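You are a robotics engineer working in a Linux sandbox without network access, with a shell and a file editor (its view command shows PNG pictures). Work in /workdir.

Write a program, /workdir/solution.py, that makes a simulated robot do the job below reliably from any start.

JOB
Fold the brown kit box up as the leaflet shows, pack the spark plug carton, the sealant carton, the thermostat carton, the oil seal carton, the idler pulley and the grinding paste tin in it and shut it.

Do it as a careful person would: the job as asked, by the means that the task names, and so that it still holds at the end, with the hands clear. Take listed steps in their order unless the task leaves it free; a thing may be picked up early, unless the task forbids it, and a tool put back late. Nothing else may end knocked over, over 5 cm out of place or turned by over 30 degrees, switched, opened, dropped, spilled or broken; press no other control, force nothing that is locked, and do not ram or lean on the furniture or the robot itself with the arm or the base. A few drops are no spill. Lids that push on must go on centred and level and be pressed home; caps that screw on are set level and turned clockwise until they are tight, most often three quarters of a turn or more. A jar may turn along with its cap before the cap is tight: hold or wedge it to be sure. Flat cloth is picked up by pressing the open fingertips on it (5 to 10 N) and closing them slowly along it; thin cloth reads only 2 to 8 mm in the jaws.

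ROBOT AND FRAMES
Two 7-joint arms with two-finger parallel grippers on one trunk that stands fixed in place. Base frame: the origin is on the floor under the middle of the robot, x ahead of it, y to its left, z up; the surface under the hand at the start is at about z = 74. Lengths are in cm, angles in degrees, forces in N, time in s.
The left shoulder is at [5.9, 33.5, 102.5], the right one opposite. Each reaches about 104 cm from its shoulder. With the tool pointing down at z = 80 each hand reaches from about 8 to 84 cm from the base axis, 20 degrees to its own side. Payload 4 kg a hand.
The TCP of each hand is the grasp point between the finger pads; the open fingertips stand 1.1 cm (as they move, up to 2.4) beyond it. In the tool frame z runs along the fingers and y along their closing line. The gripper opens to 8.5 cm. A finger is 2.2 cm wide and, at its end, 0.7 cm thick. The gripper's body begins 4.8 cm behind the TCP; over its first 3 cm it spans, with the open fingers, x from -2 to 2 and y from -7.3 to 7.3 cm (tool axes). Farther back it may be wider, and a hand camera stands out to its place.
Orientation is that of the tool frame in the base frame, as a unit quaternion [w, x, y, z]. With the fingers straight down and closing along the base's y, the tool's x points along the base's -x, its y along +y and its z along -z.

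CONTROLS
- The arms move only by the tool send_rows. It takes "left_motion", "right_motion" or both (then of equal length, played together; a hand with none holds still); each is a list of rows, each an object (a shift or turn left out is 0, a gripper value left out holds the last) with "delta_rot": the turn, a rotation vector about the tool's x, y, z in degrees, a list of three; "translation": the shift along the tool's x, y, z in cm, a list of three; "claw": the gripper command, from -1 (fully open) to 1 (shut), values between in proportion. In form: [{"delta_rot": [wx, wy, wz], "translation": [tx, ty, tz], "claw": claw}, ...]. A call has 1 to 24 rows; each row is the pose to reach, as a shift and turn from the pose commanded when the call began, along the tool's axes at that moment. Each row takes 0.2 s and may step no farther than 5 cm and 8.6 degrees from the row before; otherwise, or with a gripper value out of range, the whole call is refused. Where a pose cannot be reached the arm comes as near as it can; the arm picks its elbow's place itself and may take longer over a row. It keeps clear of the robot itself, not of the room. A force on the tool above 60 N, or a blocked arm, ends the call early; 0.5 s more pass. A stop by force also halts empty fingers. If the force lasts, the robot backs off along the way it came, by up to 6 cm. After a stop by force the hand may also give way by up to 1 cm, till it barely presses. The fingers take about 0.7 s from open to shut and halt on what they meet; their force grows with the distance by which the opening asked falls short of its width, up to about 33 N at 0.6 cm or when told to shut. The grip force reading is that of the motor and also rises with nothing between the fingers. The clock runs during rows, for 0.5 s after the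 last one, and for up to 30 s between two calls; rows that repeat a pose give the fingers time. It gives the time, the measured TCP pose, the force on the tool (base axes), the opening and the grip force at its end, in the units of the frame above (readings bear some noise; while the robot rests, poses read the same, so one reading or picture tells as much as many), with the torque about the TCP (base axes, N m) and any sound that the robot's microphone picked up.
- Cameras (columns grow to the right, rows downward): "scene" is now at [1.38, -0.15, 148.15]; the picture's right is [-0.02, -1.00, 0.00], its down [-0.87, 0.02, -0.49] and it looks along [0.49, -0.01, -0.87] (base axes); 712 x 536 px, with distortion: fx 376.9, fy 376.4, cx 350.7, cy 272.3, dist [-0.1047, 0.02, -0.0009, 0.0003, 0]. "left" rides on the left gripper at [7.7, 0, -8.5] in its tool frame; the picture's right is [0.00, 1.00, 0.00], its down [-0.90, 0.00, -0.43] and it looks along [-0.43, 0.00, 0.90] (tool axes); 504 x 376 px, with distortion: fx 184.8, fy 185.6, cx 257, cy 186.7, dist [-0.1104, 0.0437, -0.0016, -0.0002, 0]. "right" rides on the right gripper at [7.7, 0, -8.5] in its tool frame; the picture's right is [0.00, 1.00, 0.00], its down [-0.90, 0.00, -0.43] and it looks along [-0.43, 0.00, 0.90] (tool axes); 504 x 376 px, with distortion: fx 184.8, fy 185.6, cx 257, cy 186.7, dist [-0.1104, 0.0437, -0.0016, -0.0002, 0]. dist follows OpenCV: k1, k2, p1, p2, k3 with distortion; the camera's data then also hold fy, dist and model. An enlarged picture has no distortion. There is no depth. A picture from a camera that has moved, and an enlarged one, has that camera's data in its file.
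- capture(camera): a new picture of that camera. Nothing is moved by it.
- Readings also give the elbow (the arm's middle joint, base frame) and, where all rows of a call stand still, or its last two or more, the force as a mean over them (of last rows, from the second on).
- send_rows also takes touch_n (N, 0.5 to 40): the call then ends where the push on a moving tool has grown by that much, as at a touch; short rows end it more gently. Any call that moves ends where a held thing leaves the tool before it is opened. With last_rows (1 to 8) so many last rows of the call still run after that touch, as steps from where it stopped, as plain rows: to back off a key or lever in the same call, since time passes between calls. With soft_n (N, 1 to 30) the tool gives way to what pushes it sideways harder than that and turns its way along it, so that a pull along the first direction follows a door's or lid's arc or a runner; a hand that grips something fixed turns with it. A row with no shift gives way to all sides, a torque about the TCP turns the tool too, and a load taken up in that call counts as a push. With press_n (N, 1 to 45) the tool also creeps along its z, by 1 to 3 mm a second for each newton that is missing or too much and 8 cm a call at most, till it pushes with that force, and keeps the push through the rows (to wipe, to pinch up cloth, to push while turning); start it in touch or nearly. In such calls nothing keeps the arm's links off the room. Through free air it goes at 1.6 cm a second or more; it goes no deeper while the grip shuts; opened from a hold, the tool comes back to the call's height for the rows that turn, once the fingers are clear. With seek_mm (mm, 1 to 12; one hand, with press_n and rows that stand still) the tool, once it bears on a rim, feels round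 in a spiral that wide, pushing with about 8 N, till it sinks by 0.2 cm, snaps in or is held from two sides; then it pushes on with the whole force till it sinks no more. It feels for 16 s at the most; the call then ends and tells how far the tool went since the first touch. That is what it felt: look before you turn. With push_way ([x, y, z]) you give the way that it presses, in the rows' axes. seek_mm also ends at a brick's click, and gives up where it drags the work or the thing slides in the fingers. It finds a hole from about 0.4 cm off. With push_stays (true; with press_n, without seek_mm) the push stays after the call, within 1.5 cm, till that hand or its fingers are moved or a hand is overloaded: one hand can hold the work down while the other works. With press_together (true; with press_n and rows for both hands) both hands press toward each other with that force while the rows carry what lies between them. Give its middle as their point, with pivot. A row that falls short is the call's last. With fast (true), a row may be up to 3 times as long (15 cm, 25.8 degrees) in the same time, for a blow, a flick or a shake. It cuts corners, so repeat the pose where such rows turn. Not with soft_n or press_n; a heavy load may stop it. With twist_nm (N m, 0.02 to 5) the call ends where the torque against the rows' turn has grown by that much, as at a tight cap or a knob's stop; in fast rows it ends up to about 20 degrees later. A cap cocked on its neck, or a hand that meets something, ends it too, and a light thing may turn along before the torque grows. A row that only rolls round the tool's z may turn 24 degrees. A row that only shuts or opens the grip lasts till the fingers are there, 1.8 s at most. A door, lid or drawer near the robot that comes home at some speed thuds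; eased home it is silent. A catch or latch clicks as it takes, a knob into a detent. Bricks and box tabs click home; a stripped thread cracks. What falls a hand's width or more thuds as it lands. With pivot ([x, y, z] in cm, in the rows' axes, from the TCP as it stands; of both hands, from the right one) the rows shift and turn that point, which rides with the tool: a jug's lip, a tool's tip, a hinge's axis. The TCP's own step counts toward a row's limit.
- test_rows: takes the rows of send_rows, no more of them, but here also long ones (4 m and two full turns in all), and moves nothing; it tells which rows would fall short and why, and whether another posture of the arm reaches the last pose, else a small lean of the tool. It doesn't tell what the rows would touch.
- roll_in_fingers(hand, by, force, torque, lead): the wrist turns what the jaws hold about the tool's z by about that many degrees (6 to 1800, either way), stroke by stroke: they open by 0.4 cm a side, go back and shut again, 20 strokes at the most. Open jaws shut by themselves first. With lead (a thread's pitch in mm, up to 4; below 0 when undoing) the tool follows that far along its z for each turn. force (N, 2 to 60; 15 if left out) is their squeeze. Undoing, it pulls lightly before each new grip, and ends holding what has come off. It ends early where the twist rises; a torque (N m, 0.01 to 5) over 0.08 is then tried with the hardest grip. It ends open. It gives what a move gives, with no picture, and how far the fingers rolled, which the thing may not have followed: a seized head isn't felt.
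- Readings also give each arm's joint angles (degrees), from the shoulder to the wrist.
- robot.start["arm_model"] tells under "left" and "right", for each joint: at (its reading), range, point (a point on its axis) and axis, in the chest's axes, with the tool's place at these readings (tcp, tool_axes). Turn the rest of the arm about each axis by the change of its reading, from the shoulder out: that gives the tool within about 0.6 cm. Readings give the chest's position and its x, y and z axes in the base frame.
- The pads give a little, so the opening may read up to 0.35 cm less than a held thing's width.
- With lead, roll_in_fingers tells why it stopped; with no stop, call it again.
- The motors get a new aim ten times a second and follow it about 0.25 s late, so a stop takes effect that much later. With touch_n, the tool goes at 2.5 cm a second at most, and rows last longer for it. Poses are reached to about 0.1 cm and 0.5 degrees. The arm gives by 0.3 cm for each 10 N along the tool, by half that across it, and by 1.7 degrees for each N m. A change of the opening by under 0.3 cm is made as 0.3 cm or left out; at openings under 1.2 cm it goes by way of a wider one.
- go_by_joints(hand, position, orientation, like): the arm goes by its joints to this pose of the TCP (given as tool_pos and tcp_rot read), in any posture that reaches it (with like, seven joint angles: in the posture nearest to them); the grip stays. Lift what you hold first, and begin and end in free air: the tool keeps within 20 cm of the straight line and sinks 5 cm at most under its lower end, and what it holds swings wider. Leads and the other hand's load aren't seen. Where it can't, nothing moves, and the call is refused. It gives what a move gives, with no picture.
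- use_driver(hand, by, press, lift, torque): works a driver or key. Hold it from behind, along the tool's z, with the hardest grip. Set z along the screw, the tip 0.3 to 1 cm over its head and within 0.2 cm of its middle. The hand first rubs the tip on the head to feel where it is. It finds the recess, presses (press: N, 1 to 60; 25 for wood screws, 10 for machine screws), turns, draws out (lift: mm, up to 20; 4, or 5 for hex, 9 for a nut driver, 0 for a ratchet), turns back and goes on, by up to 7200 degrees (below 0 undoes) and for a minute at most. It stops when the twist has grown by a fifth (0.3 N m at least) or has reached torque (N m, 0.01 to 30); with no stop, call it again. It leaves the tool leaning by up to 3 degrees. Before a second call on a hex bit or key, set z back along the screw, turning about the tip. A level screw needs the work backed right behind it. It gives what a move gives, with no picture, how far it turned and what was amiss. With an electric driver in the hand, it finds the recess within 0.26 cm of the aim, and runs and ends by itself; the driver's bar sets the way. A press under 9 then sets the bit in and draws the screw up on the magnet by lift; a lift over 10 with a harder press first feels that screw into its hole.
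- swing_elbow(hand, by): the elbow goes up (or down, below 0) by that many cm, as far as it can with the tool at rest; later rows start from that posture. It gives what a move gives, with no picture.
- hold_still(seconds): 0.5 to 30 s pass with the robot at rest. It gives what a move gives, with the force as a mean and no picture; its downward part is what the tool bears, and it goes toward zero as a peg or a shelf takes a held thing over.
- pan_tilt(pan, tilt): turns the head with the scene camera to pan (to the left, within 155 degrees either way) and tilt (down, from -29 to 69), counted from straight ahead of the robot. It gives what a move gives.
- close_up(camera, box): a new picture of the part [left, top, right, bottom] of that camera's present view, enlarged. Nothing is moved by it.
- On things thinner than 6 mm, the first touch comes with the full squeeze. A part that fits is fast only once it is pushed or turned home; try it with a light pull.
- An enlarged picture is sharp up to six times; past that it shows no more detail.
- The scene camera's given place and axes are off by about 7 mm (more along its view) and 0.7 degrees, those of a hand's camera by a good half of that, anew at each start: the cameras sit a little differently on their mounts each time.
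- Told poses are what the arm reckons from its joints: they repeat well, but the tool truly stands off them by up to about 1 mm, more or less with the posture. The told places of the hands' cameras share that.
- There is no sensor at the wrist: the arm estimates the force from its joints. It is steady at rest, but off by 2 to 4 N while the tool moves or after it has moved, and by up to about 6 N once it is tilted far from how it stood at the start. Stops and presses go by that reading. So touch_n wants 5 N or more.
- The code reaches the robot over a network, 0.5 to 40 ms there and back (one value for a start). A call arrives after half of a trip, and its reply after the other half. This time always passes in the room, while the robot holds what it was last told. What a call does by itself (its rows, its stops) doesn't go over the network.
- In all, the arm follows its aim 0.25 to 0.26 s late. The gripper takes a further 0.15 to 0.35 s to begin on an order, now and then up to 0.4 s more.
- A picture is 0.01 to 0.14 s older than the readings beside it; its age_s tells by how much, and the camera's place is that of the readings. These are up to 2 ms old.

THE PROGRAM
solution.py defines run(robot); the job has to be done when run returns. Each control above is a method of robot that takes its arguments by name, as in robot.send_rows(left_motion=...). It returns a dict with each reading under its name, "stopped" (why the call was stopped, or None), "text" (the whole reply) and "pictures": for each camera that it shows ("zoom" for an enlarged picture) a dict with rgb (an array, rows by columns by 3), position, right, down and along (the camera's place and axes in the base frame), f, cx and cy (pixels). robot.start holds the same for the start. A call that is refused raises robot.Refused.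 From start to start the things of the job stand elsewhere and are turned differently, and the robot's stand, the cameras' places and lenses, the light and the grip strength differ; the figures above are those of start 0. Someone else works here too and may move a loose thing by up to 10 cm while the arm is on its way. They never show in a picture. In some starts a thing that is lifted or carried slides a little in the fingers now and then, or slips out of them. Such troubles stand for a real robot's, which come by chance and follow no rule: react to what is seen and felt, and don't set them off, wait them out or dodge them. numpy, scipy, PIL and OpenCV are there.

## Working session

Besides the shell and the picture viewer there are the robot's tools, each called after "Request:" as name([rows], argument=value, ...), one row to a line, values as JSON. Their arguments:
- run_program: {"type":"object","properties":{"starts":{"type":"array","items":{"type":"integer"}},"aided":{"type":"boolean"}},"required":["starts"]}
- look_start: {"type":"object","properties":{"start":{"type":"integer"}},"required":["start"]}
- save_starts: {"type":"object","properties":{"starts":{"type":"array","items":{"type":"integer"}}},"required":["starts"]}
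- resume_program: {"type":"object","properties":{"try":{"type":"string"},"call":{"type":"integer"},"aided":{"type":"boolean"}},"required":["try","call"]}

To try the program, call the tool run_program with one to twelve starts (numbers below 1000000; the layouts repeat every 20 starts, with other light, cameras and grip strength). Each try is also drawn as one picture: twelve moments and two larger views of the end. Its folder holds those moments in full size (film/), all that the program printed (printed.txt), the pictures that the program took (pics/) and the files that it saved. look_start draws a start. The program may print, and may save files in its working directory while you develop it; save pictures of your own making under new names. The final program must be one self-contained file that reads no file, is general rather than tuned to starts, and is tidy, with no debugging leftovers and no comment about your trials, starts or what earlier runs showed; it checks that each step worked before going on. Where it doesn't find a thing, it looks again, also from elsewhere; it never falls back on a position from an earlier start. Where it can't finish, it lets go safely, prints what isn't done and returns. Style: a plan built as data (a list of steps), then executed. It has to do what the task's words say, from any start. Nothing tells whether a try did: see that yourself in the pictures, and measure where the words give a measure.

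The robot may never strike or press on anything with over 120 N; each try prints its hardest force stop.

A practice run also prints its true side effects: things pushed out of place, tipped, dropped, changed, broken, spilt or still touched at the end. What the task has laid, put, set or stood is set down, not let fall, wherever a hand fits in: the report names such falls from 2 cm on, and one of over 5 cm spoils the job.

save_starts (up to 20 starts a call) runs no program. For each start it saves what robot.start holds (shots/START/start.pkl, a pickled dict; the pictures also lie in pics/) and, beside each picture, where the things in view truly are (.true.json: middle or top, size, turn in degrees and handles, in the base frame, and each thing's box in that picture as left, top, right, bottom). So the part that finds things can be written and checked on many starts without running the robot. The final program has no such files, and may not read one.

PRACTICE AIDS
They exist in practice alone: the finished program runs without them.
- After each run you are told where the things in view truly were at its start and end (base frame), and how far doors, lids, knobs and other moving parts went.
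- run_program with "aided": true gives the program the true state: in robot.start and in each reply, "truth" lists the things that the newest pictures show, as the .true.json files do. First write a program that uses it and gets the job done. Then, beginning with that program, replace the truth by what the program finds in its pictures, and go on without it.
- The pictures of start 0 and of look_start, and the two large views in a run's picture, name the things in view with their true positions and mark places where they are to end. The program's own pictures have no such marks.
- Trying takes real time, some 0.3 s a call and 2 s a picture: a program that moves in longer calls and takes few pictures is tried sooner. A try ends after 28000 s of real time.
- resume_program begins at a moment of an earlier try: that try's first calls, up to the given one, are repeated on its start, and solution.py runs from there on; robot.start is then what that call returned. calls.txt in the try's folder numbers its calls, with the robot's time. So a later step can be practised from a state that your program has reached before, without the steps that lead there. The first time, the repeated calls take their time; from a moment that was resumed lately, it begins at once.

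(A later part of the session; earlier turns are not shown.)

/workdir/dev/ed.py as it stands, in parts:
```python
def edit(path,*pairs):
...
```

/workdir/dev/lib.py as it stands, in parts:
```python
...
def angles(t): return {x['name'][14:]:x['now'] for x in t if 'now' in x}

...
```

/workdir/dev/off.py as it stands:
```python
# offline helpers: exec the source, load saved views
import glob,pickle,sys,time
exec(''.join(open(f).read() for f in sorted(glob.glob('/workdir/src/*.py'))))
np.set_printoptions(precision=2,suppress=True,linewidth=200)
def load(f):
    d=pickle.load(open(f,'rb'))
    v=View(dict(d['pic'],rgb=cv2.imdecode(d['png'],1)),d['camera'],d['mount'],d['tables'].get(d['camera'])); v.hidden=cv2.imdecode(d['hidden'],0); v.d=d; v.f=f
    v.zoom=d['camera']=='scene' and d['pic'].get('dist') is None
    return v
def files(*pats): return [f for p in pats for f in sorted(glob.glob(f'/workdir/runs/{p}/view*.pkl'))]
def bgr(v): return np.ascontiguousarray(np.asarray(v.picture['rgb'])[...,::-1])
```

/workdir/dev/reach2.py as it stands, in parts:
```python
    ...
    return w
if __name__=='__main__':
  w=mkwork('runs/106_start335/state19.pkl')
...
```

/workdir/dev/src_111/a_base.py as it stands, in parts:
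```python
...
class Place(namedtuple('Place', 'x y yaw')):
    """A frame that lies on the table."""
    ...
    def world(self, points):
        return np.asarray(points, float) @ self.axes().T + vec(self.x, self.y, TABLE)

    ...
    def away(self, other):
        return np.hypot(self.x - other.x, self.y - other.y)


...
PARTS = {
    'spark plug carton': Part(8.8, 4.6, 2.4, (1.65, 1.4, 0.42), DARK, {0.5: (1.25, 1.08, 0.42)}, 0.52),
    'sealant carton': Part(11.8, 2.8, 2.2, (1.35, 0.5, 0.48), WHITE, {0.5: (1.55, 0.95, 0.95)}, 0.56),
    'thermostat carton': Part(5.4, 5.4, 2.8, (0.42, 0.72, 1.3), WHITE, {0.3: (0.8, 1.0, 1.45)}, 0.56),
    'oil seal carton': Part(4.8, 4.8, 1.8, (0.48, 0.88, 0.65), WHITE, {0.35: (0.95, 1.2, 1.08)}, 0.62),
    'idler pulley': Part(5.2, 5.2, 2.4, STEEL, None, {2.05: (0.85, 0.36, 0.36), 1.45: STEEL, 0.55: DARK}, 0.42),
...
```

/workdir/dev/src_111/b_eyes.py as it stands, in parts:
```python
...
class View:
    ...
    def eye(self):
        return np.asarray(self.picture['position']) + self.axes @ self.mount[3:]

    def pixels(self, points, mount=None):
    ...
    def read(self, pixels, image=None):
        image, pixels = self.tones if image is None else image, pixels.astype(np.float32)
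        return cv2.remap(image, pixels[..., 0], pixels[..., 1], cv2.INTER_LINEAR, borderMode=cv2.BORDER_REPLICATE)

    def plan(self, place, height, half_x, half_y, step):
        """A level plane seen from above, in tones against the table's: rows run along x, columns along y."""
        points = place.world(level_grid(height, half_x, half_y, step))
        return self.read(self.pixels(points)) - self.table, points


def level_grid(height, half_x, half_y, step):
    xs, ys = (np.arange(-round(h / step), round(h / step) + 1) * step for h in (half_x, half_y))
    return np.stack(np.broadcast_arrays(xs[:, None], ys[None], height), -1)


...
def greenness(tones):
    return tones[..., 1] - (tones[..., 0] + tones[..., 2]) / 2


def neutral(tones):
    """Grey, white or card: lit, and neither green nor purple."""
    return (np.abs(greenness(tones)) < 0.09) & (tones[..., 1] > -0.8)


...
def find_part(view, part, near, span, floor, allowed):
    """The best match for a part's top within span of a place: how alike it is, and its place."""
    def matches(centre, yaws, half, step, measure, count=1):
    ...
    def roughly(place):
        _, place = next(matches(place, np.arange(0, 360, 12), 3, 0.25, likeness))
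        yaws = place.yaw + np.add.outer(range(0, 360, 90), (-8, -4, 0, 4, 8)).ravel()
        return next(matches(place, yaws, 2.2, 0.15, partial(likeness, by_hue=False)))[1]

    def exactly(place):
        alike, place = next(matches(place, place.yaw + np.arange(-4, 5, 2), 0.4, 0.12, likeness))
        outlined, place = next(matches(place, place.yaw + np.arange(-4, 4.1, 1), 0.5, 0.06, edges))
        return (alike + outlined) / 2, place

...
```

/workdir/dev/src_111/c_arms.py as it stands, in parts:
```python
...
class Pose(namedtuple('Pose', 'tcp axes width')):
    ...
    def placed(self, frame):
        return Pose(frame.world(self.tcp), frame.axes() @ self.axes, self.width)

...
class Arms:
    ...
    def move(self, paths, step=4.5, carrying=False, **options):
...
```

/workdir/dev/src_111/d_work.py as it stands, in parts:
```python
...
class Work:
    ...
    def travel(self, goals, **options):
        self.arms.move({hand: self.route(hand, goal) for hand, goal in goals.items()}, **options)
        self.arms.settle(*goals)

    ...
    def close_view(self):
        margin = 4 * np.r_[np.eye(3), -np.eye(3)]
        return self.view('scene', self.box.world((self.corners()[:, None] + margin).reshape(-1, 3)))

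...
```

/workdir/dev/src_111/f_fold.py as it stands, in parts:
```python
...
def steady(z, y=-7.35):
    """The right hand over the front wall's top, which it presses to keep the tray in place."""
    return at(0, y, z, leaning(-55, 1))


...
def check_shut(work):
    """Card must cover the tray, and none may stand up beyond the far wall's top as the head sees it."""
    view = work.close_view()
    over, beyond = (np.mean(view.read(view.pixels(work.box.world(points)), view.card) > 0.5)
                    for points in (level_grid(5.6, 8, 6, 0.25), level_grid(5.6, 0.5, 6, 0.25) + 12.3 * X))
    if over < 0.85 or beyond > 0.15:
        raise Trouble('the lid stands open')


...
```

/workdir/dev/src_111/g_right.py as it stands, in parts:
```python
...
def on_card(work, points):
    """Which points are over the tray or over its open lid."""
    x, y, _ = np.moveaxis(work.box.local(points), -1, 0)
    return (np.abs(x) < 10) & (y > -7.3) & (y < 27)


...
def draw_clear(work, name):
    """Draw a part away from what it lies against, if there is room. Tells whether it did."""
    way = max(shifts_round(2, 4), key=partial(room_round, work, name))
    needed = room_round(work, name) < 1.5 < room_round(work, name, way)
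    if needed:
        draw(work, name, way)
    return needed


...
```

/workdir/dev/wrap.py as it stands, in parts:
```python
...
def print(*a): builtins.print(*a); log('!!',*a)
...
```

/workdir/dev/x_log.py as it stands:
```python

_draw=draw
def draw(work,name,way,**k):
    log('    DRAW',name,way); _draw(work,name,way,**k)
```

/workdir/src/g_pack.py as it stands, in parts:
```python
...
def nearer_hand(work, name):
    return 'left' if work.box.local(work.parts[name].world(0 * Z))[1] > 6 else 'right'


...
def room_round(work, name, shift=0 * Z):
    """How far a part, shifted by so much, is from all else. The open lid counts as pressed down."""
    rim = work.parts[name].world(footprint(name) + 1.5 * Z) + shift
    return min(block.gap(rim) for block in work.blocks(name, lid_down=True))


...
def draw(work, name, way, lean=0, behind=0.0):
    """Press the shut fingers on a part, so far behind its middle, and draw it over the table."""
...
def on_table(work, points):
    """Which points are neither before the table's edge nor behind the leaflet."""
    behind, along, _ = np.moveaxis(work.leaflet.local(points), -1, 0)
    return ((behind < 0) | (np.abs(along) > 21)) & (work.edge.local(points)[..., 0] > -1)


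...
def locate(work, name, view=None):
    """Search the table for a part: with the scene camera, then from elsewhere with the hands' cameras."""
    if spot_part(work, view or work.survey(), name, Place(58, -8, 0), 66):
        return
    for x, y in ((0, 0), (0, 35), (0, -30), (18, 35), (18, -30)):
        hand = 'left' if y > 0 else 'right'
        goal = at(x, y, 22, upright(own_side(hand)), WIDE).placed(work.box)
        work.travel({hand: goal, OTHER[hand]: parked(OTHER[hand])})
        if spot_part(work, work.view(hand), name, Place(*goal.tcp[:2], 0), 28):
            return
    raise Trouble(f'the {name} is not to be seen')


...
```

View /tmp/a.png

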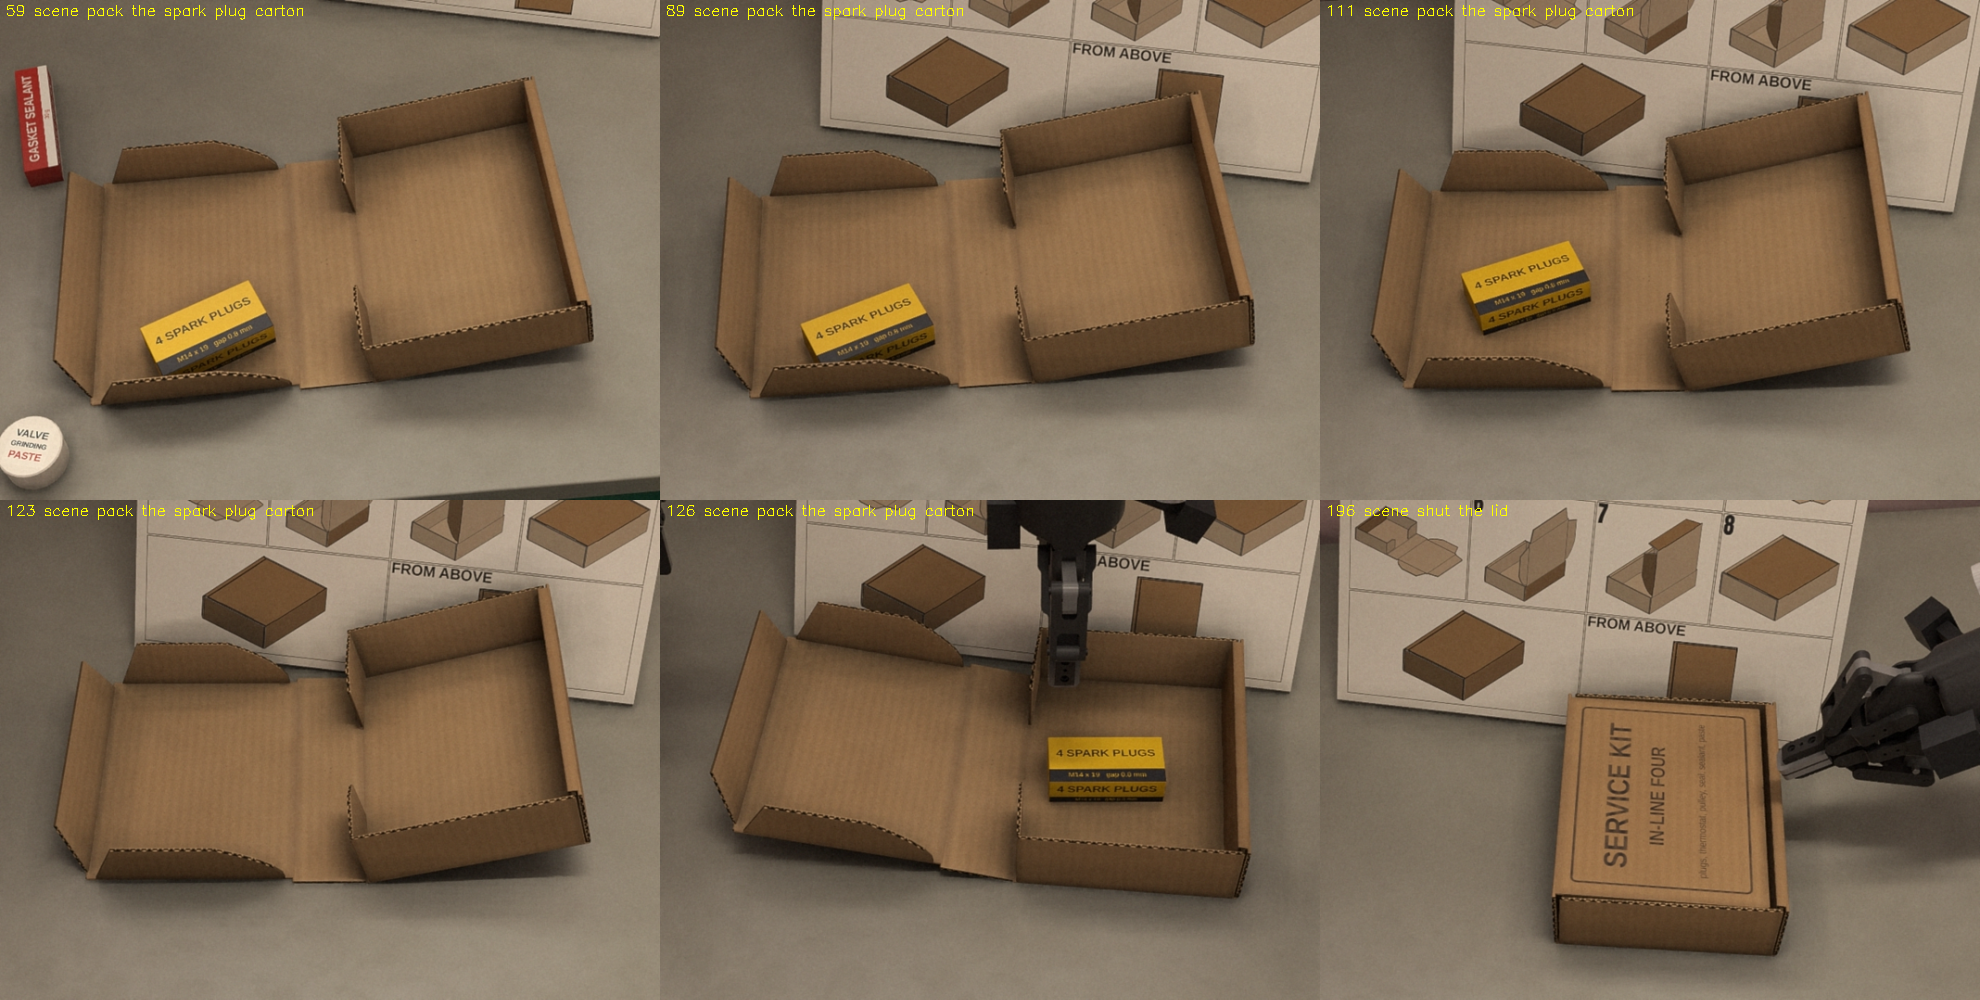

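```bash
cd /workdir && sed -n '/^#4/,/^#8/p' runs/111_start345/log.txt | sed -E 's/ (FW|wt|iw|nw|fw|nfe|ffe|nbe|fbe)=[-0-9]+//g' | cut -c1-150 | grep -v "spark\|thermos\|oil sea\|idler" | head -60
```

```text
#4 clear the way call 23 t=56
    part 12 sealant True score 0.83 at [54.7 23.9] err [ 0.  -0.2  0. ] z1.1 tilt 0
      held 27 [-1.6 -0.1  0. ] yaw 0 tilt 0 w5.45 [ 0. -0.  0.]
      held 28 [-1.7 -0.  -0.4] yaw 0 tilt 0 w2.81 [ 0. -0.  0.]
      held 29 [-1.7 -0.1 -0.3] yaw 0 tilt 0 w2.81 [ 1.  0. -0.]
      held 30 [-1.6 -0.  -0.4] yaw 0 tilt 0 w2.81 [1. 0. 1.]
      held 31 [-1.6 -0.   4.8] yaw 0 tilt 0 w4.29 [ 1.  0. -1.]
    part 13 sealant True score 0.84 at [58.2 30.9] err [-0.  -0.2  0. ] z1.1 tilt 0
#5 raise the first side wall call 34 t=86
    look 14 agree 1.00 moved [ 0.02 -0.01  0.02] err [-0.08 -0.07 -0.47]
    MOVED sealant carton [54.7, 24.1, 75.1] [58.2, 31.1, 75.1]
    look 15 agree 1.00 moved [-0.37 -0.15 -0.49] err [-0.14 -0.02 -0.21]
    hinge 15 far wall true 88.7 seen 87.5 |
#6 find the parts again call 45 t=112
    look 18 agree 1.00 moved [-0.02  0.   -0.01] err [-0.16 -0.02 -0.31]
    part 17 sealant False score 0.31 at [58.2 30.9] err [-0.  -0.2  0. ] z1.1 tilt 0
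    part 19 sealant False score 0.30 at [58.2 30.9] err [-0.  -0.2  0. ] z1.1 tilt 0
    part 20 sealant False score 0.54 at [58.2 30.9] err [-0.  -0.2  0. ] z1.1 tilt 0
    part 21 sealant False score 0.25 at [58.2 30.9] err [-0.  -0.2  0. ] z1.1 tilt 0
    part 22 sealant False score 0.28 at [58.2 30.9] err [-0.  -0.2  0. ] z1.1 tilt 0
    part 23 sealant False score 0.24 at [58.2 30.9] err [-0.  -0.2  0. ] z1.1 tilt 0
!! find the parts again: the sealant carton is not to be seen
    look 25 agree 1.00 moved [0. 0. 0.] err [-0.16 -0.02 -0.28]
    part 24 sealant False score 0.32 at [58.2 30.9] err [-0.  -0.2  0. ] z1.1 tilt 0
    part 26 sealant False score 0.31 at [58.2 30.9] err [-0.  -0.2  0. ] z1.1 tilt 0
    part 27 sealant False score 0.53 at [58.2 30.9] err [-0.  -0.2  0. ] z1.1 tilt 0
    part 28 sealant False score 0.28 at [58.2 30.9] err [-0.  -0.2  0. ] z1.1 tilt 0
    part 29 sealant False score 0.28 at [58.2 30.9] err [-0.  -0.2  0. ] z1.1 tilt 0
    part 30 sealant False score 0.24 at [58.2 30.9] err [-0.  -0.2  0. ] z1.1 tilt 0
!! find the parts again: the sealant carton is not to be seen
    look 32 agree 1.00 moved [-0. -0. -0.] err [-0.16 -0.02 -0.28]
    part 31 sealant True score 0.78 at [58.3 31. ] err [ 0.1 -0.1  0. ] z1.1 tilt 0
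    part 31 grindin True score 0.80 at [45.4 22.3] err [ 0.1 -0.1  0. ] z1.2 tilt 0
#7 clear the way again call 82 t=201
#8 move the blank call 82 t=201
```

```bash
cd /workdir && python3 dev/show.py runs/111_start345 /tmp/a.png 17 24 31 20; sed -n 250,330p src/b_eyes.py
```

```text
def part_looks(part, yaw, skew, step, ground):
    """How a part should look with its foot askew of its top: its tones, their zone, its lines."""
    def outside(x, y):
        if part.band is None:
            return np.hypot(x, y) - part.width / 2
        return np.maximum(np.abs(x) - part.length / 2, np.abs(y) - part.width / 2)

    count = round((np.hypot(part.length, part.width) / 2 + 3) / step)
    u, v = np.mgrid[-count:count + 1, -count:count + 1] * step
    x, y = u * cos(yaw) + v * sin(yaw), v * cos(yaw) - u * sin(yaw)
    dx, dy, _ = skew @ turn(Z, yaw)
    top, body = outside(x, y), np.min([outside(x - k * dx, y - k * dy) for k in (0, 0.33, 0.67, 1)], 0)
    if part.band is None:
        zones = [(np.hypot(x, y) - radius, colour) for radius, colour in part.marks.items()]
        lines = [top] + [zone for zone, _ in zones] * (len(zones) > 1)
    else:
        zones = [(np.maximum(np.abs(x) - 0.43 * part.length, np.abs(y - 0.13 * part.width) - half), colour)
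                 for half, colour in part.marks.items()]
        zones.append((np.maximum(top, y + 0.22 * part.width), part.band))
        lines = [top] + [zones[-1][0]] * (len(zones) > 1)
    look = np.full((*x.shape, 3), np.log(ground) - 0.15)
    for distance, colour in [(body, np.multiply(0.55, part.colour)), (top, part.colour)] + zones:
        look += np.clip(0.5 - distance / max(step, 0.2), 0, 1)[..., None] * (np.log(colour) - look)
    return look, (body < 0.6).astype(np.float32), np.exp(-(np.min(np.abs(lines), 0) / 0.1) ** 2).astype(np.float32)


def find_part(view, part, near, span, floor, allowed):
    """The best match for a part's top within span of a place: how alike it is, and its place."""
    def matches(centre, yaws, half, step, measure, count=1):
        size = half + np.hypot(part.length, part.width) / 2 + 3.5
        tones, points = view.plan(centre._replace(yaw=0), floor + part.height, size, size, step)
        inside = (np.hypot(points[..., 0] - centre.x, points[..., 1] - centre.y) <= half) & allowed(points)
        inside &= view.shows(view.pixels(points))
        if half > 5:
            inside &= cv2.blur(neutral(tones).astype(np.float32), (round(13 / step),) * 2) > 0.45
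        score, yaws = measure(tones, step), yaws if part.band else [0]
        sight_line = view.eye() - centre.world(Z * (floor + part.height))
        skew = sight_line * part.height / (sight_line[2] + part.height)
        scores = np.array([score(*part_looks(part, yaw, skew, step, BROWN if floor else 1)) for yaw in yaws])
        best, turns = (np.pad(a, (len(inside) - len(a)) // 2) for a in (scores.max(0), scores.argmax(0)))
        for _ in range(count):
            spot = np.unravel_index(np.argmax(best * inside), best.shape)
            yield (float(best[spot]), Place(*points[spot][:2], yaws[turns[spot]])) if inside[spot] else (0.0, centre)
            inside &= np.linalg.norm(points - points[spot], axis=-1) > 4

    def likeness(tones, step, by_hue=True):
        seen = contrasts(tones, step, by_hue)
        energy = np.sum(seen * seen, -1)

        def score(look, zone, _):
            look = contrasts(np.minimum(look, GLARE - view.table), step, by_hue) * zone[..., None]
            due = np.sum(look * look)
            found = np.maximum(cv2.matchTemplate(energy, zone, cv2.TM_CCORR), 0.2 * due)
            return cv2.matchTemplate(seen, look, cv2.TM_CCORR) / np.sqrt(found * due)
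        return score

    def edges(tones, _):
        def slopes(image, least):
            slope = np.array(np.gradient(cv2.GaussianBlur(image, (0, 0), 1.2), axis=(0, 1)), np.float32)
            size = np.sqrt(np.sum(slope * slope, (0, -1), keepdims=True))
            return slope / (size + least)

        seen = slopes(tones, 0.02)
        return lambda look, _, lines: sum(cv2.matchTemplate(a, b * lines[..., None], cv2.TM_CCORR)
                                          for a, b in zip(seen, slopes(look, 1e-3))) / lines.sum()

    def roughly(place):
        _, place = next(matches(place, np.arange(0, 360, 12), 3, 0.25, likeness))
        yaws = place.yaw + np.add.outer(range(0, 360, 90), (-8, -4, 0, 4, 8)).ravel()
        return next(matches(place, yaws, 2.2, 0.15, partial(likeness, by_hue=False)))[1]

    def exactly(place):
        alike, place = next(matches(place, place.yaw + np.arange(-4, 5, 2), 0.4, 0.12, likeness))
        outlined, place = next(matches(place, place.yaw + np.arange(-4, 4.1, 1), 0.5, 0.06, edges))
        return (alike + outlined) / 2, place

    if span > 5:
        return max(exactly(roughly(guess)) for _, guess in matches(near, np.arange(0, 360, 15), span, 0.4, likeness, 4))
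    return max(exactly(near), exactly(roughly(near))) if span else exactly(near)
```

View /tmp/a.png

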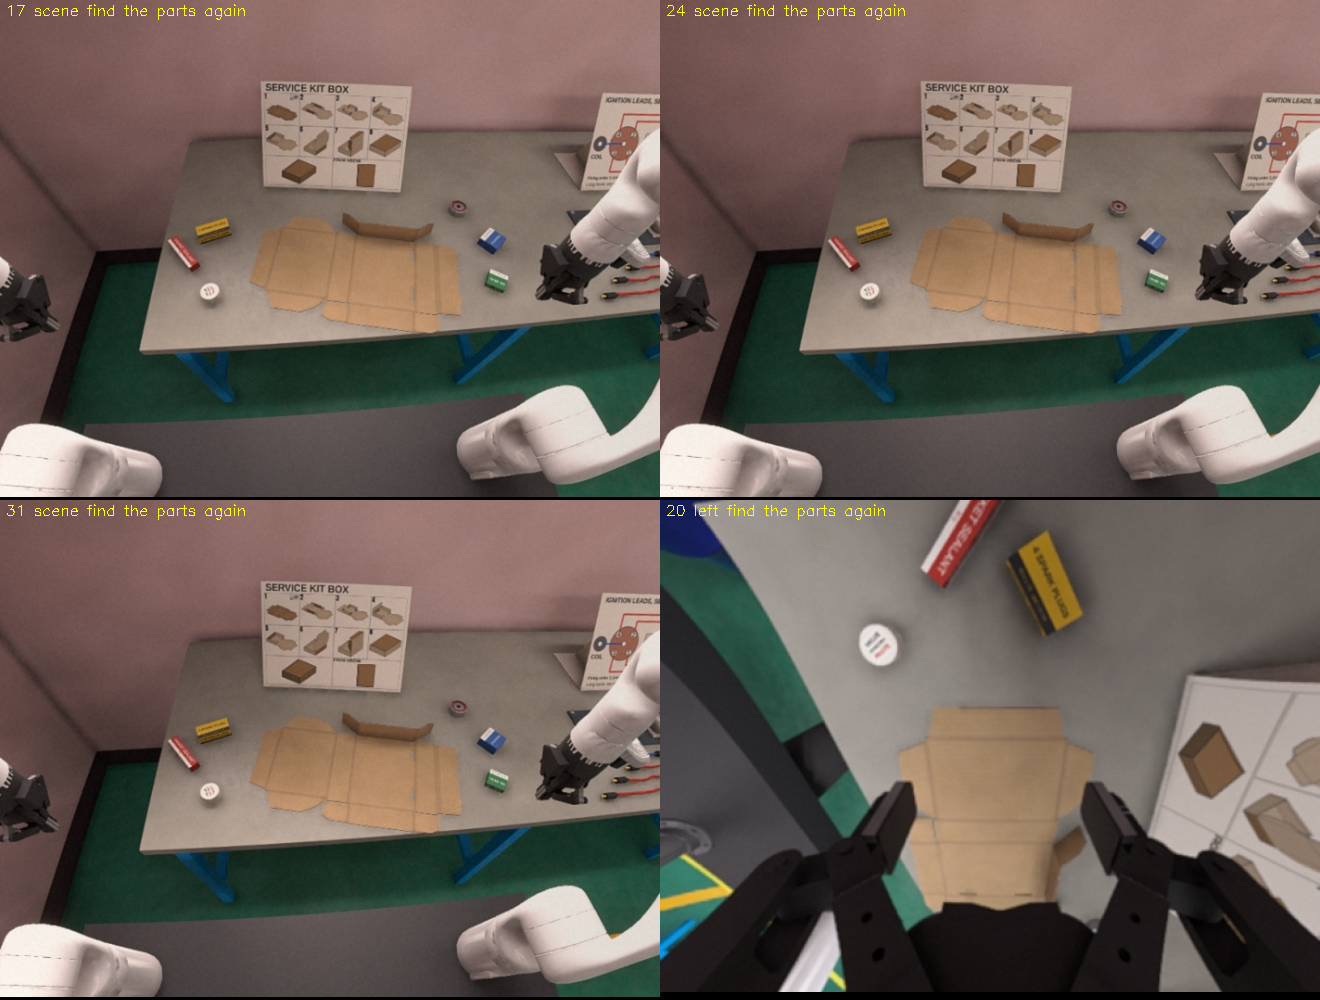

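```bash
cd /workdir && cat > dev/n1.py <<'E'
exec(open('dev/off.py').read())
rows=[]
for f in files('0[7-9]*','1*'):
    d=pickle.load(open(f,'rb'))
    if d['camera']!='scene' or d['pic'].get('dist') is None or not d['truth'] or not d['step'].startswith('find the parts'): continue
    v=load(f)
    for n,p in PARTS.items():
        t=d['truth'].get(n)
        if not t: continue
        tones,_=v.plan(Place(*t['centre'][:2],0),p.height,6.4,6.4,0.4)
        rows.append((neutral(tones).mean(),(np.abs(greenness(tones))<0.09).mean(),(tones[...,1]>-0.8).mean(),(tones[...,1]>-1.0).mean(),n[:6],t['centre'][:2],f[14:]))
rows.sort(); print(len(rows))
for r in rows[:25]: print(np.round(r[:4],2),*r[4:])
E
python3 dev/n1.py
```

```text
1248
[0.57 0.58 0.89 0.93] sealan [58.7, 32.1] 103_start325/view016.pkl
[0.58 0.61 0.93 0.97] spark  [67.2, 40.7] 105_start332/view008.pkl
[0.58 0.6  0.94 0.98] spark  [67.2, 40.7] 080_start172/view008.pkl
[0.58 0.61 0.93 0.96] spark  [67.2, 40.7] 105_start332/view020.pkl
[0.59 0.61 0.94 0.97] spark  [67.2, 40.7] 080_start172/view015.pkl
[0.59 0.61 0.89 0.94] spark  [58.1, 32.0] 080_start174/view015.pkl
[0.6  0.62 0.92 0.94] spark  [67.2, 40.7] 075_start152/view015.pkl
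[0.6  0.62 0.95 0.98] spark  [67.2, 40.7] 092_start312/view015.pkl
[0.6  0.62 0.92 0.94] spark  [67.2, 40.7] 075_start152/view008.pkl
[0.61 0.61 0.87 0.93] sealan [56.8, 31.9] 104_start325/view018.pkl
[0.61 0.63 0.95 0.97] spark  [67.2, 40.7] 092_start312/view008.pkl
[0.61 0.61 0.86 0.97] sealan [50.4, 32.1] 103_start323/view008.pkl
[0.61 0.61 0.86 0.97] sealan [50.4, 32.1] 103_start323/view015.pkl
[0.61 0.62 0.66 0.81] idler  [27.6, -22.5] 091_start192/view008.pkl
[0.61 0.61 0.86 0.97] sealan [50.4, 32.1] 092_start303/view008.pkl
[0.61 0.62 0.96 0.98] spark  [65.2, 23.8] 103_start325/view016.pkl
[0.61 0.64 0.93 0.97] spark  [67.2, 40.7] 091_start192/view008.pkl
[0.61 0.65 0.92 0.97] spark  [67.2, 40.7] 091_start192/view015.pkl
[0.62 0.63 0.66 0.96] idler  [27.6, -22.5] 075_start152/view008.pkl
[0.62 0.62 0.86 0.97] sealan [50.4, 32.1] 092_start303/view015.pkl
[0.62 0.64 0.9  0.94] spark  [83.3, 24.9] 082_start195/view008.pkl
[0.62 0.63 0.94 0.94] spark  [63.0, 32.0] 106_start334/view015.pkl
[0.62 0.62 0.85 0.98] sealan [50.4, 32.1] 082_start183/view008.pkl
[0.62 0.64 0.91 0.96] spark  [83.3, 24.9] 080_start175/view008.pkl
[0.62 0.64 0.9  0.93] spark  [83.3, 24.9] 075_start155/view008.pkl
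```

```bash
cd /workdir && cat > dev/n2.py <<'E'
exec(open('dev/off.py').read())
import inspect
src=open('src/b_eyes.py').read(); a=src.index('def find_part('); b=src.index('\n\n\ndef ',a)
s=src[a:b].replace("        return max(exactly(roughly(guess)) for _, guess in matches(near, np.arange(0, 360, 15), span, 0.4, likeness, 4))","""        out=[]
        for sc,guess in matches(near, np.arange(0, 360, 15), span, 0.4, likeness, 8):
            r=roughly(guess); e=exactly(r); print('   ',round(sc,2),np.round(guess,1),np.round(r,1),round(e[0],2),np.round(e[1],1)); out.append(e)
        return max(out)""")
exec(s)
for k in (17,24,31):
    v=load(f'runs/111_start345/view{k:03}.pkl'); t=v.d['truth']['sealant carton']; print(k,t['centre'],t['yaw'],v.table)
    import types
    w=types.SimpleNamespace(edge=Place(*v.d['edge']),leaflet=Place(*v.d['leaflet']))
    print(find_part(v,PARTS['sealant carton'],Place(58,-8,0),66,0,partial(on_table,w)))
E
python3 dev/n2.py
```

```text
17 [58.2, 31.1, 75.1] -142.0 [4.91 4.8  4.7 ]
    0.42 [ 32.8 -48.4  90. ] [ 31.  -45.9  96. ] 0.28 [ 30.9 -45.9  98. ]
    0.41 [37.2 35.6  0. ] [ 36.2  35.4 180. ] 0.29 [ 37.   35.6 180. ]
    0.41 [ 32.8 -44.4  90. ] [ 31.  -45.4  96. ] 0.28 [ 31.8 -45.1  97. ]
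    0.4 [ 32.8 -35.2  90. ] [ 31.3 -36.3  88. ] 0.31 [ 31.4 -36.2  90. ]
    0.39 [58.8 29.2 30. ] [ 58.3  31.  216. ] 0.78 [ 58.3  31.  218. ]
    0.39 [ 32.4 -64.8  90. ] [ 31.2 -60.1  92. ] 0.32 [ 31.3 -60.2  90. ]
    0.39 [ 32.4 -58.8  90. ] [ 31.2 -58.5  92. ] 0.29 [ 31.3 -58.8  90. ]
    0.38 [33.2 22.  90. ] [31.6 26.1 92. ] 0.26 [31.7 26.  91. ]
(0.7786286771297455, Place(x=np.float64(58.3), y=np.float64(30.950000000000003), yaw=np.float64(218.0)))
24 [58.2, 31.1, 75.1] -142.0 [4.91 4.8  4.7 ]
    0.43 [ 32.8 -48.4  90. ] [ 31.  -46.1  96. ] 0.27 [ 31.8 -46.1  98. ]
    0.41 [ 32.8 -44.4  90. ] [ 31.  -45.4  96. ] 0.29 [ 31.8 -45.2  98. ]
    0.41 [37.6 35.6  0. ] [ 36.3  35.4 180. ] 0.31 [ 37.2  35.6 180. ]
    0.4 [ 32.8 -34.4  90. ] [ 31.3 -36.4  92. ] 0.32 [ 32.1 -36.4  89. ]
    0.39 [ 32.4 -58.8  90. ] [ 31.2 -58.5  88. ] 0.3 [ 31.3 -58.5  90. ]
    0.39 [58.8 29.2 30. ] [ 58.3  31.  216. ] 0.78 [ 58.3  31.  218. ]
    0.39 [ 32.4 -65.6  90. ] [ 31.2 -60.9  92. ] 0.31 [ 31.3 -61.   91. ]
    0.39 [ 32.8 -38.8  90. ] [ 31.3 -37.1  92. ] 0.31 [ 32.1 -37.   89. ]
(0.7806898951530457, Place(x=np.float64(58.3), y=np.float64(30.950000000000003), yaw=np.float64(218.0)))
31 [58.2, 31.1, 75.1] -142.0 [4.91 4.8  4.7 ]
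    0.43 [ 32.8 -48.4  90. ] [ 31.  -46.1  96. ] 0.28 [ 31.4 -45.6  94. ]
    0.41 [ 32.8 -44.4  90. ] [ 31.  -45.4  96. ] 0.29 [ 31.5 -44.9 101. ]
    0.41 [37.6 35.6  0. ] [ 36.2  35.3 180. ] 0.29 [ 37.   35.5 179. ]
    0.4 [58.8 29.2 30. ] [ 58.3  31.  216. ] 0.78 [ 58.3  31.  218. ]
    0.4 [ 32.8 -34.8  90. ] [ 31.3 -36.2  88. ] 0.32 [ 31.4 -36.3  90. ]
    0.39 [ 32.4 -58.8  90. ] [ 31.2 -58.8  92. ] 0.3 [ 31.3 -59.3  89. ]
    0.39 [ 32.4 -66.8  90. ] [ 31.2 -64.4  88. ] 0.31 [ 31.2 -64.3  89. ]
    0.39 [33.2 22.  90. ] [31.6 26.2 88. ] 0.26 [31.7 26.6 91. ]
(0.779351681470871, Place(x=np.float64(58.3), y=np.float64(30.950000000000003), yaw=np.float64(218.0)))
```

```bash
cd /workdir && cat > dev/n3.py <<'E'
exec(open('dev/off.py').read())
import types
from multiprocessing import Pool
src=open('src/b_eyes.py').read(); a=src.index('def find_part('); b=src.index('\n\n\ndef ',a)
s=src[a:b].replace("        return max(exactly(roughly(guess)) for _, guess in matches(near, np.arange(0, 360, 15), span, 0.4, likeness, 4))","        return list(matches(near, np.arange(0, 360, STEP), span, 0.4, likeness, 12))")
exec(s)
def job(f):
    global STEP
    d=pickle.load(open(f,'rb'))
    if d['camera']!='scene' or d['pic'].get('dist') is None or not d['truth'] or not d['step'].startswith('find the parts'): return []
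    v=load(f); w=types.SimpleNamespace(edge=Place(*v.d['edge']),leaflet=Place(*v.d['leaflet'])); out=[]
    for n,p in PARTS.items():
        t=d['truth'].get(n)
        if not t: continue
        r=[]
        for STEP in ((15,10) if n[:3]=='sea' else (15,)):
            c=find_part(v,p,Place(58,-8,0),66,0,partial(on_table,w))
            ok=[i for i,(s,g) in enumerate(c) if g.away(Place(*t['centre'][:2],0))<3]
            r+=[ok[0] if ok else 99,round(c[ok[0]][0],2) if ok else 0,round(c[4][0],2)]
        out.append((n[:6],*r,f[14:]))
    return out
if __name__=='__main__':
    cv2.setNumThreads(1)
    t0=time.time()
    R=sum(Pool(2).map(job,files('08*','09*','1*'),8),[])
    print(len(R),time.time()-t0)
    for n in PARTS:
        q=[r for r in R if r[0]==n[:6]]; print(n,Counter(r[1] for r in q),'min score',np.sort([r[2] for r in q])[:6],'5th max',max(r[3] for r in q))
        if n[:3]=='sea': print('  step10',Counter(r[4] for r in q),np.sort([r[5] for r in q])[:6])
    for r in R:
        if r[1]>0: print(r)
E
OMP_NUM_THREADS=1 timeout 560 python3 dev/n3.py | head -60
```

```text
1104 256.7924597263336
spark plug carton Counter({0: 184}) min score [0.41 0.42 0.42 0.44 0.45 0.45] 5th max 0.36
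sealant carton Counter({0: 166, 99: 8, 2: 3, 5: 2, 4: 2, 6: 2, 3: 1}) min score [0. 0. 0. 0. 0. 0.] 5th max 0.48
  step10 Counter({0: 183, 1: 1}) [0.46 0.51 0.52 0.52 0.53 0.53]
thermostat carton Counter({0: 184}) min score [0.55 0.55 0.55 0.55 0.56 0.56] 5th max 0.45
oil seal carton Counter({0: 184}) min score [0.63 0.64 0.64 0.67 0.67 0.67] 5th max 0.47
idler pulley Counter({0: 184}) min score [0.4  0.41 0.49 0.52 0.53 0.53] 5th max 0.25
grinding paste tin Counter({0: 184}) min score [0.62 0.62 0.63 0.63 0.63 0.63] 5th max 0.51
('sealan', 99, 0, 0.44, 0, 0.54, 0.46, '080_start177/view008.pkl')
('sealan', 99, 0, 0.44, 0, 0.54, 0.45, '080_start177/view017.pkl')
('sealan', 5, 0.4, 0.4, 0, 0.62, 0.42, '082_start185/view008.pkl')
('sealan', 4, 0.4, 0.4, 0, 0.62, 0.42, '082_start185/view015.pkl')
('sealan', 99, 0, 0.45, 0, 0.54, 0.46, '091_start197/view008.pkl')
('sealan', 99, 0, 0.44, 0, 0.54, 0.46, '091_start197/view017.pkl')
('sealan', 2, 0.41, 0.4, 0, 0.64, 0.42, '092_start305/view008.pkl')
('sealan', 2, 0.41, 0.39, 0, 0.64, 0.42, '092_start305/view013.pkl')
('sealan', 2, 0.43, 0.42, 0, 0.68, 0.43, '092_start311/view013.pkl')
('sealan', 99, 0, 0.44, 0, 0.54, 0.47, '102_start317/view008.pkl')
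('sealan', 99, 0, 0.44, 0, 0.54, 0.47, '102_start317/view017.pkl')
('sealan', 6, 0.39, 0.39, 0, 0.46, 0.4, '103_start325/view016.pkl')
('sealan', 99, 0, 0.45, 0, 0.57, 0.47, '106_start337/view008.pkl')
('sealan', 99, 0, 0.45, 0, 0.57, 0.47, '106_start337/view017.pkl')
('sealan', 6, 0.39, 0.39, 0, 0.65, 0.41, '111_start345/view008.pkl')
('sealan', 4, 0.39, 0.39, 0, 0.56, 0.4, '111_start345/view017.pkl')
('sealan', 5, 0.39, 0.39, 0, 0.56, 0.4, '111_start345/view024.pkl')
('sealan', 3, 0.4, 0.4, 0, 0.56, 0.4, '111_start345/view031.pkl')
```

```bash
cd /workdir && cat > /tmp/e8.py <<'E'
exec(open('dev/ed.py').read())
edit('src/b_eyes.py',
('''        return max(exactly(roughly(guess)) for _, guess in matches(near, np.arange(0, 360, 15), span, 0.4, likeness, 4))
''','''        guesses = matches(near, np.arange(0, 360, 7.5 if part.length > part.width else 15), span, 0.4, likeness, 4)
        return max(exactly(roughly(guess)) for _, guess in guesses)
'''))
edit('src/g_pack.py',
('''((0, 0), (0, 35), (0, -30), (18, 35), (18, -30)):''','''((0, 0), (0, 35), (0, -30), (18, 35), (18, -30), (0, 52), (0, -45)):'''))
edit('src/g_right.py',
('''    needed = room_round(work, name) < 1.5 < room_round(work, name, way)
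    if needed:
        draw(work, name, way)
    return needed
''','''    if not room_round(work, name) < 1.5 < room_round(work, name, way):
        return False
    if work.angles.get('back wall') and nearer_hand(work, name) == 'left' and on_card(work, work.parts[name].world(Z)):
        # The tray is held down, or it would come along with a part on its lid.
        work.travel({'right': steady(12, -5.5).placed(work.box)})
        work.move({'right': [steady(8, -5.5), steady(5.3)]})
    draw(work, name, way)
    return True
'''))
edit('src/f_fold.py',
('''    """Card must cover the tray, and none may stand up beyond the far wall's top as the head sees it."""
    view = work.close_view()
    over, beyond = (np.mean(view.read(view.pixels(work.box.world(points)), view.card) > 0.5)
                    for points in (level_grid(5.6, 8, 6, 0.25), level_grid(5.6, 0.5, 6, 0.25) + 12.3 * X))
    if over < 0.85 or beyond > 0.15:
''','''    """Card must cover the tray, and none may hide the table beyond the far wall's top as the head sees it."""
    view = work.close_view()
    over, beyond = work.box.world(level_grid(5.6, 8, 6, 0.25)), work.box.world(level_grid(5.6, 0.5, 6, 0.25) + 12.3 * X)
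    ground = beyond + (beyond - view.eye()) * 5.6 / (view.eye() - beyond)[..., 2:]
    covered, hidden = (view.read(view.pixels(points), view.card) > 0.5 for points in (over, beyond))
    if np.mean(covered) < 0.85 or np.mean(hidden & on_table(work, ground)) > 0.15:
'''))
E
python3 /tmp/e8.py; awk 'length>120{print FILENAME": "FNR}' src/*.py; python3 dev/mk.py "save=1,verbose=['spark'],last=19,slip={'spa':[22]}" runs/111_start344/state19.pkl dev/x_log.py
```

```text
resume at call 192
```

Request:
resume_program(try="111_start344", call=192, aided=true)

```text
start 344: the program ran to its end; ended at 558 s after 69 calls; force stops 0; side effects: none; picture: runs/112_start344/film.png
truly, at the start (base frame, cm): brown kit box middle [52.6, -18.4, 74.1], turned -24.0 degrees; spark plug carton middle [41.2, 30.6, 75.2], turned -8.0 degrees; brown kit box inside top [52.7, -18.2, 74.3], turned -24.0 degrees; sealant carton middle [67.8, 24.9, 75.1], turned 10.0 degrees; thermostat carton middle [37.0, -36.9, 75.4], turned 75.0 degrees; oil seal carton middle [36.8, -50.5, 74.9], turned 4.0 degrees; idler pulley middle [57.4, -42.1, 75.2], turned 60.0 degrees; grinding paste tin middle [41.6, 8.5, 75.2], turned -104.0 degrees; brown kit box inner wall middle [45.7, -33.6, 74.1], turned to -0.0 degrees (shut 90.0, open 0.0); brown kit box wall top middle [46.9, -30.9, 74.1], turned to -0.0 degrees (shut 90.0, open 0.0); brown kit box front wall middle [48.1, -28.2, 74.1], turned to -0.0 degrees (shut 90.0, open 0.0); brown kit box right front ear middle [60.3, -33.7, 74.1], turned to -0.0 degrees (shut 90.0, open 0.0); brown kit box left front ear middle [36.0, -22.7, 74.1], turned to -0.0 degrees (shut 90.0, open 0.0); brown kit box right side middle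 [64.7, -23.9, 74.1], turned to 0.0 degrees (shut 90.0, open 0.0); brown kit box left lid wing middle [50.3, 6.2, 74.1], turned to 0.0 degrees (shut 90.0, open 0.0); brown kit box left back ear middle [44.9, -3.1, 74.1], turned to 0.0 degrees (shut 90.0, open 0.0)
truly, at the end (base frame, cm): brown kit box middle [51.8, -10.2, 74.1], turned 3.0 degrees; spark plug carton middle [45.4, -7.5, 75.5], turned -87.0 degrees; brown kit box inside top [51.8, -10.1, 74.3], turned 3.0 degrees; sealant carton middle [67.8, 24.9, 75.1], turned 10.0 degrees; thermostat carton middle [37.1, -38.9, 75.4], turned 74.0 degrees; oil seal carton middle [36.8, -50.5, 74.9], turned 4.0 degrees; idler pulley middle [59.0, -42.8, 75.2], turned 60.0 degrees; grinding paste tin middle [37.0, 22.1, 75.2], turned -104.0 degrees; brown kit box lid flap middle [50.1, 19.4, 76.2], turned to 65.6 degrees (shut 90.0, open 0.0); brown kit box wall top middle [52.3, -18.1, 79.5], turned to 81.8 degrees (shut 90.0, open 0.0); brown kit box front wall middle [52.3, -18.4, 76.8], turned to 89.5 degrees (shut 90.0, open 0.0); brown kit box lid middle [50.6, 10.9, 74.2], turned to -0.1 degrees (shut 90.0, open 0.0); brown kit box inner wall middle [52.2, -17.7, 76.9], turned to 97.4 degrees (shut 90.0, open 0.0); brown kit box right lid wing middle [60.7, 11.8, 76.2], turned to 91.4 degrees (shut 90.0, open 0.0); brown kit box left lid wing middle [40.1, 10.6, 76.2], turned to 82.2 degrees (shut 90.0, open 0.0); brown kit box left front ear middle [44.5, -18.5, 76.9], turned to 89.6 degrees (shut 90.0, open 0.0)
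truly, parts that move: brown kit box inner wall turns from 90 (shut) to 0 (open) degrees: -0 at the start, -0 to 132.6 on the way, 97.4 at the end; brown kit box wall top turns from 90 (shut) to 0 (open) degrees: -0 at the start, -0 to 82.1 on the way, 81.8 at the end; brown kit box front wall turns from 90 (shut) to 0 (open) degrees: -0 at the start, -0.1 to 90.5 on the way, 89.5 at the end; brown kit box right front ear turns from 90 (shut) to 0 (open) degrees: -0 at the start, -75.9 to 158.8 on the way, 89.6 at the end; brown kit box left front ear turns from 90 (shut) to 0 (open) degrees: -0 at the start, -78 to 159.1 on the way, 89.6 at the end; brown kit box right side turns from 90 (shut) to 0 (open) degrees: 0 at the start, 0 to 160.3 on the way, 88.8 at the end; brown kit box left lid wing turns from 90 (shut) to 0 (open) degrees: 0 at the start, 0 to 162.3 on the way, 82.2 at the end; brown kit box left back ear turns from 90 (shut) to 0 (open) degrees: 0 at the start, -78 to 159.2 on the way, 87.5 at the end
pack the spark plug carton: the held thing left the tool (injected)
```

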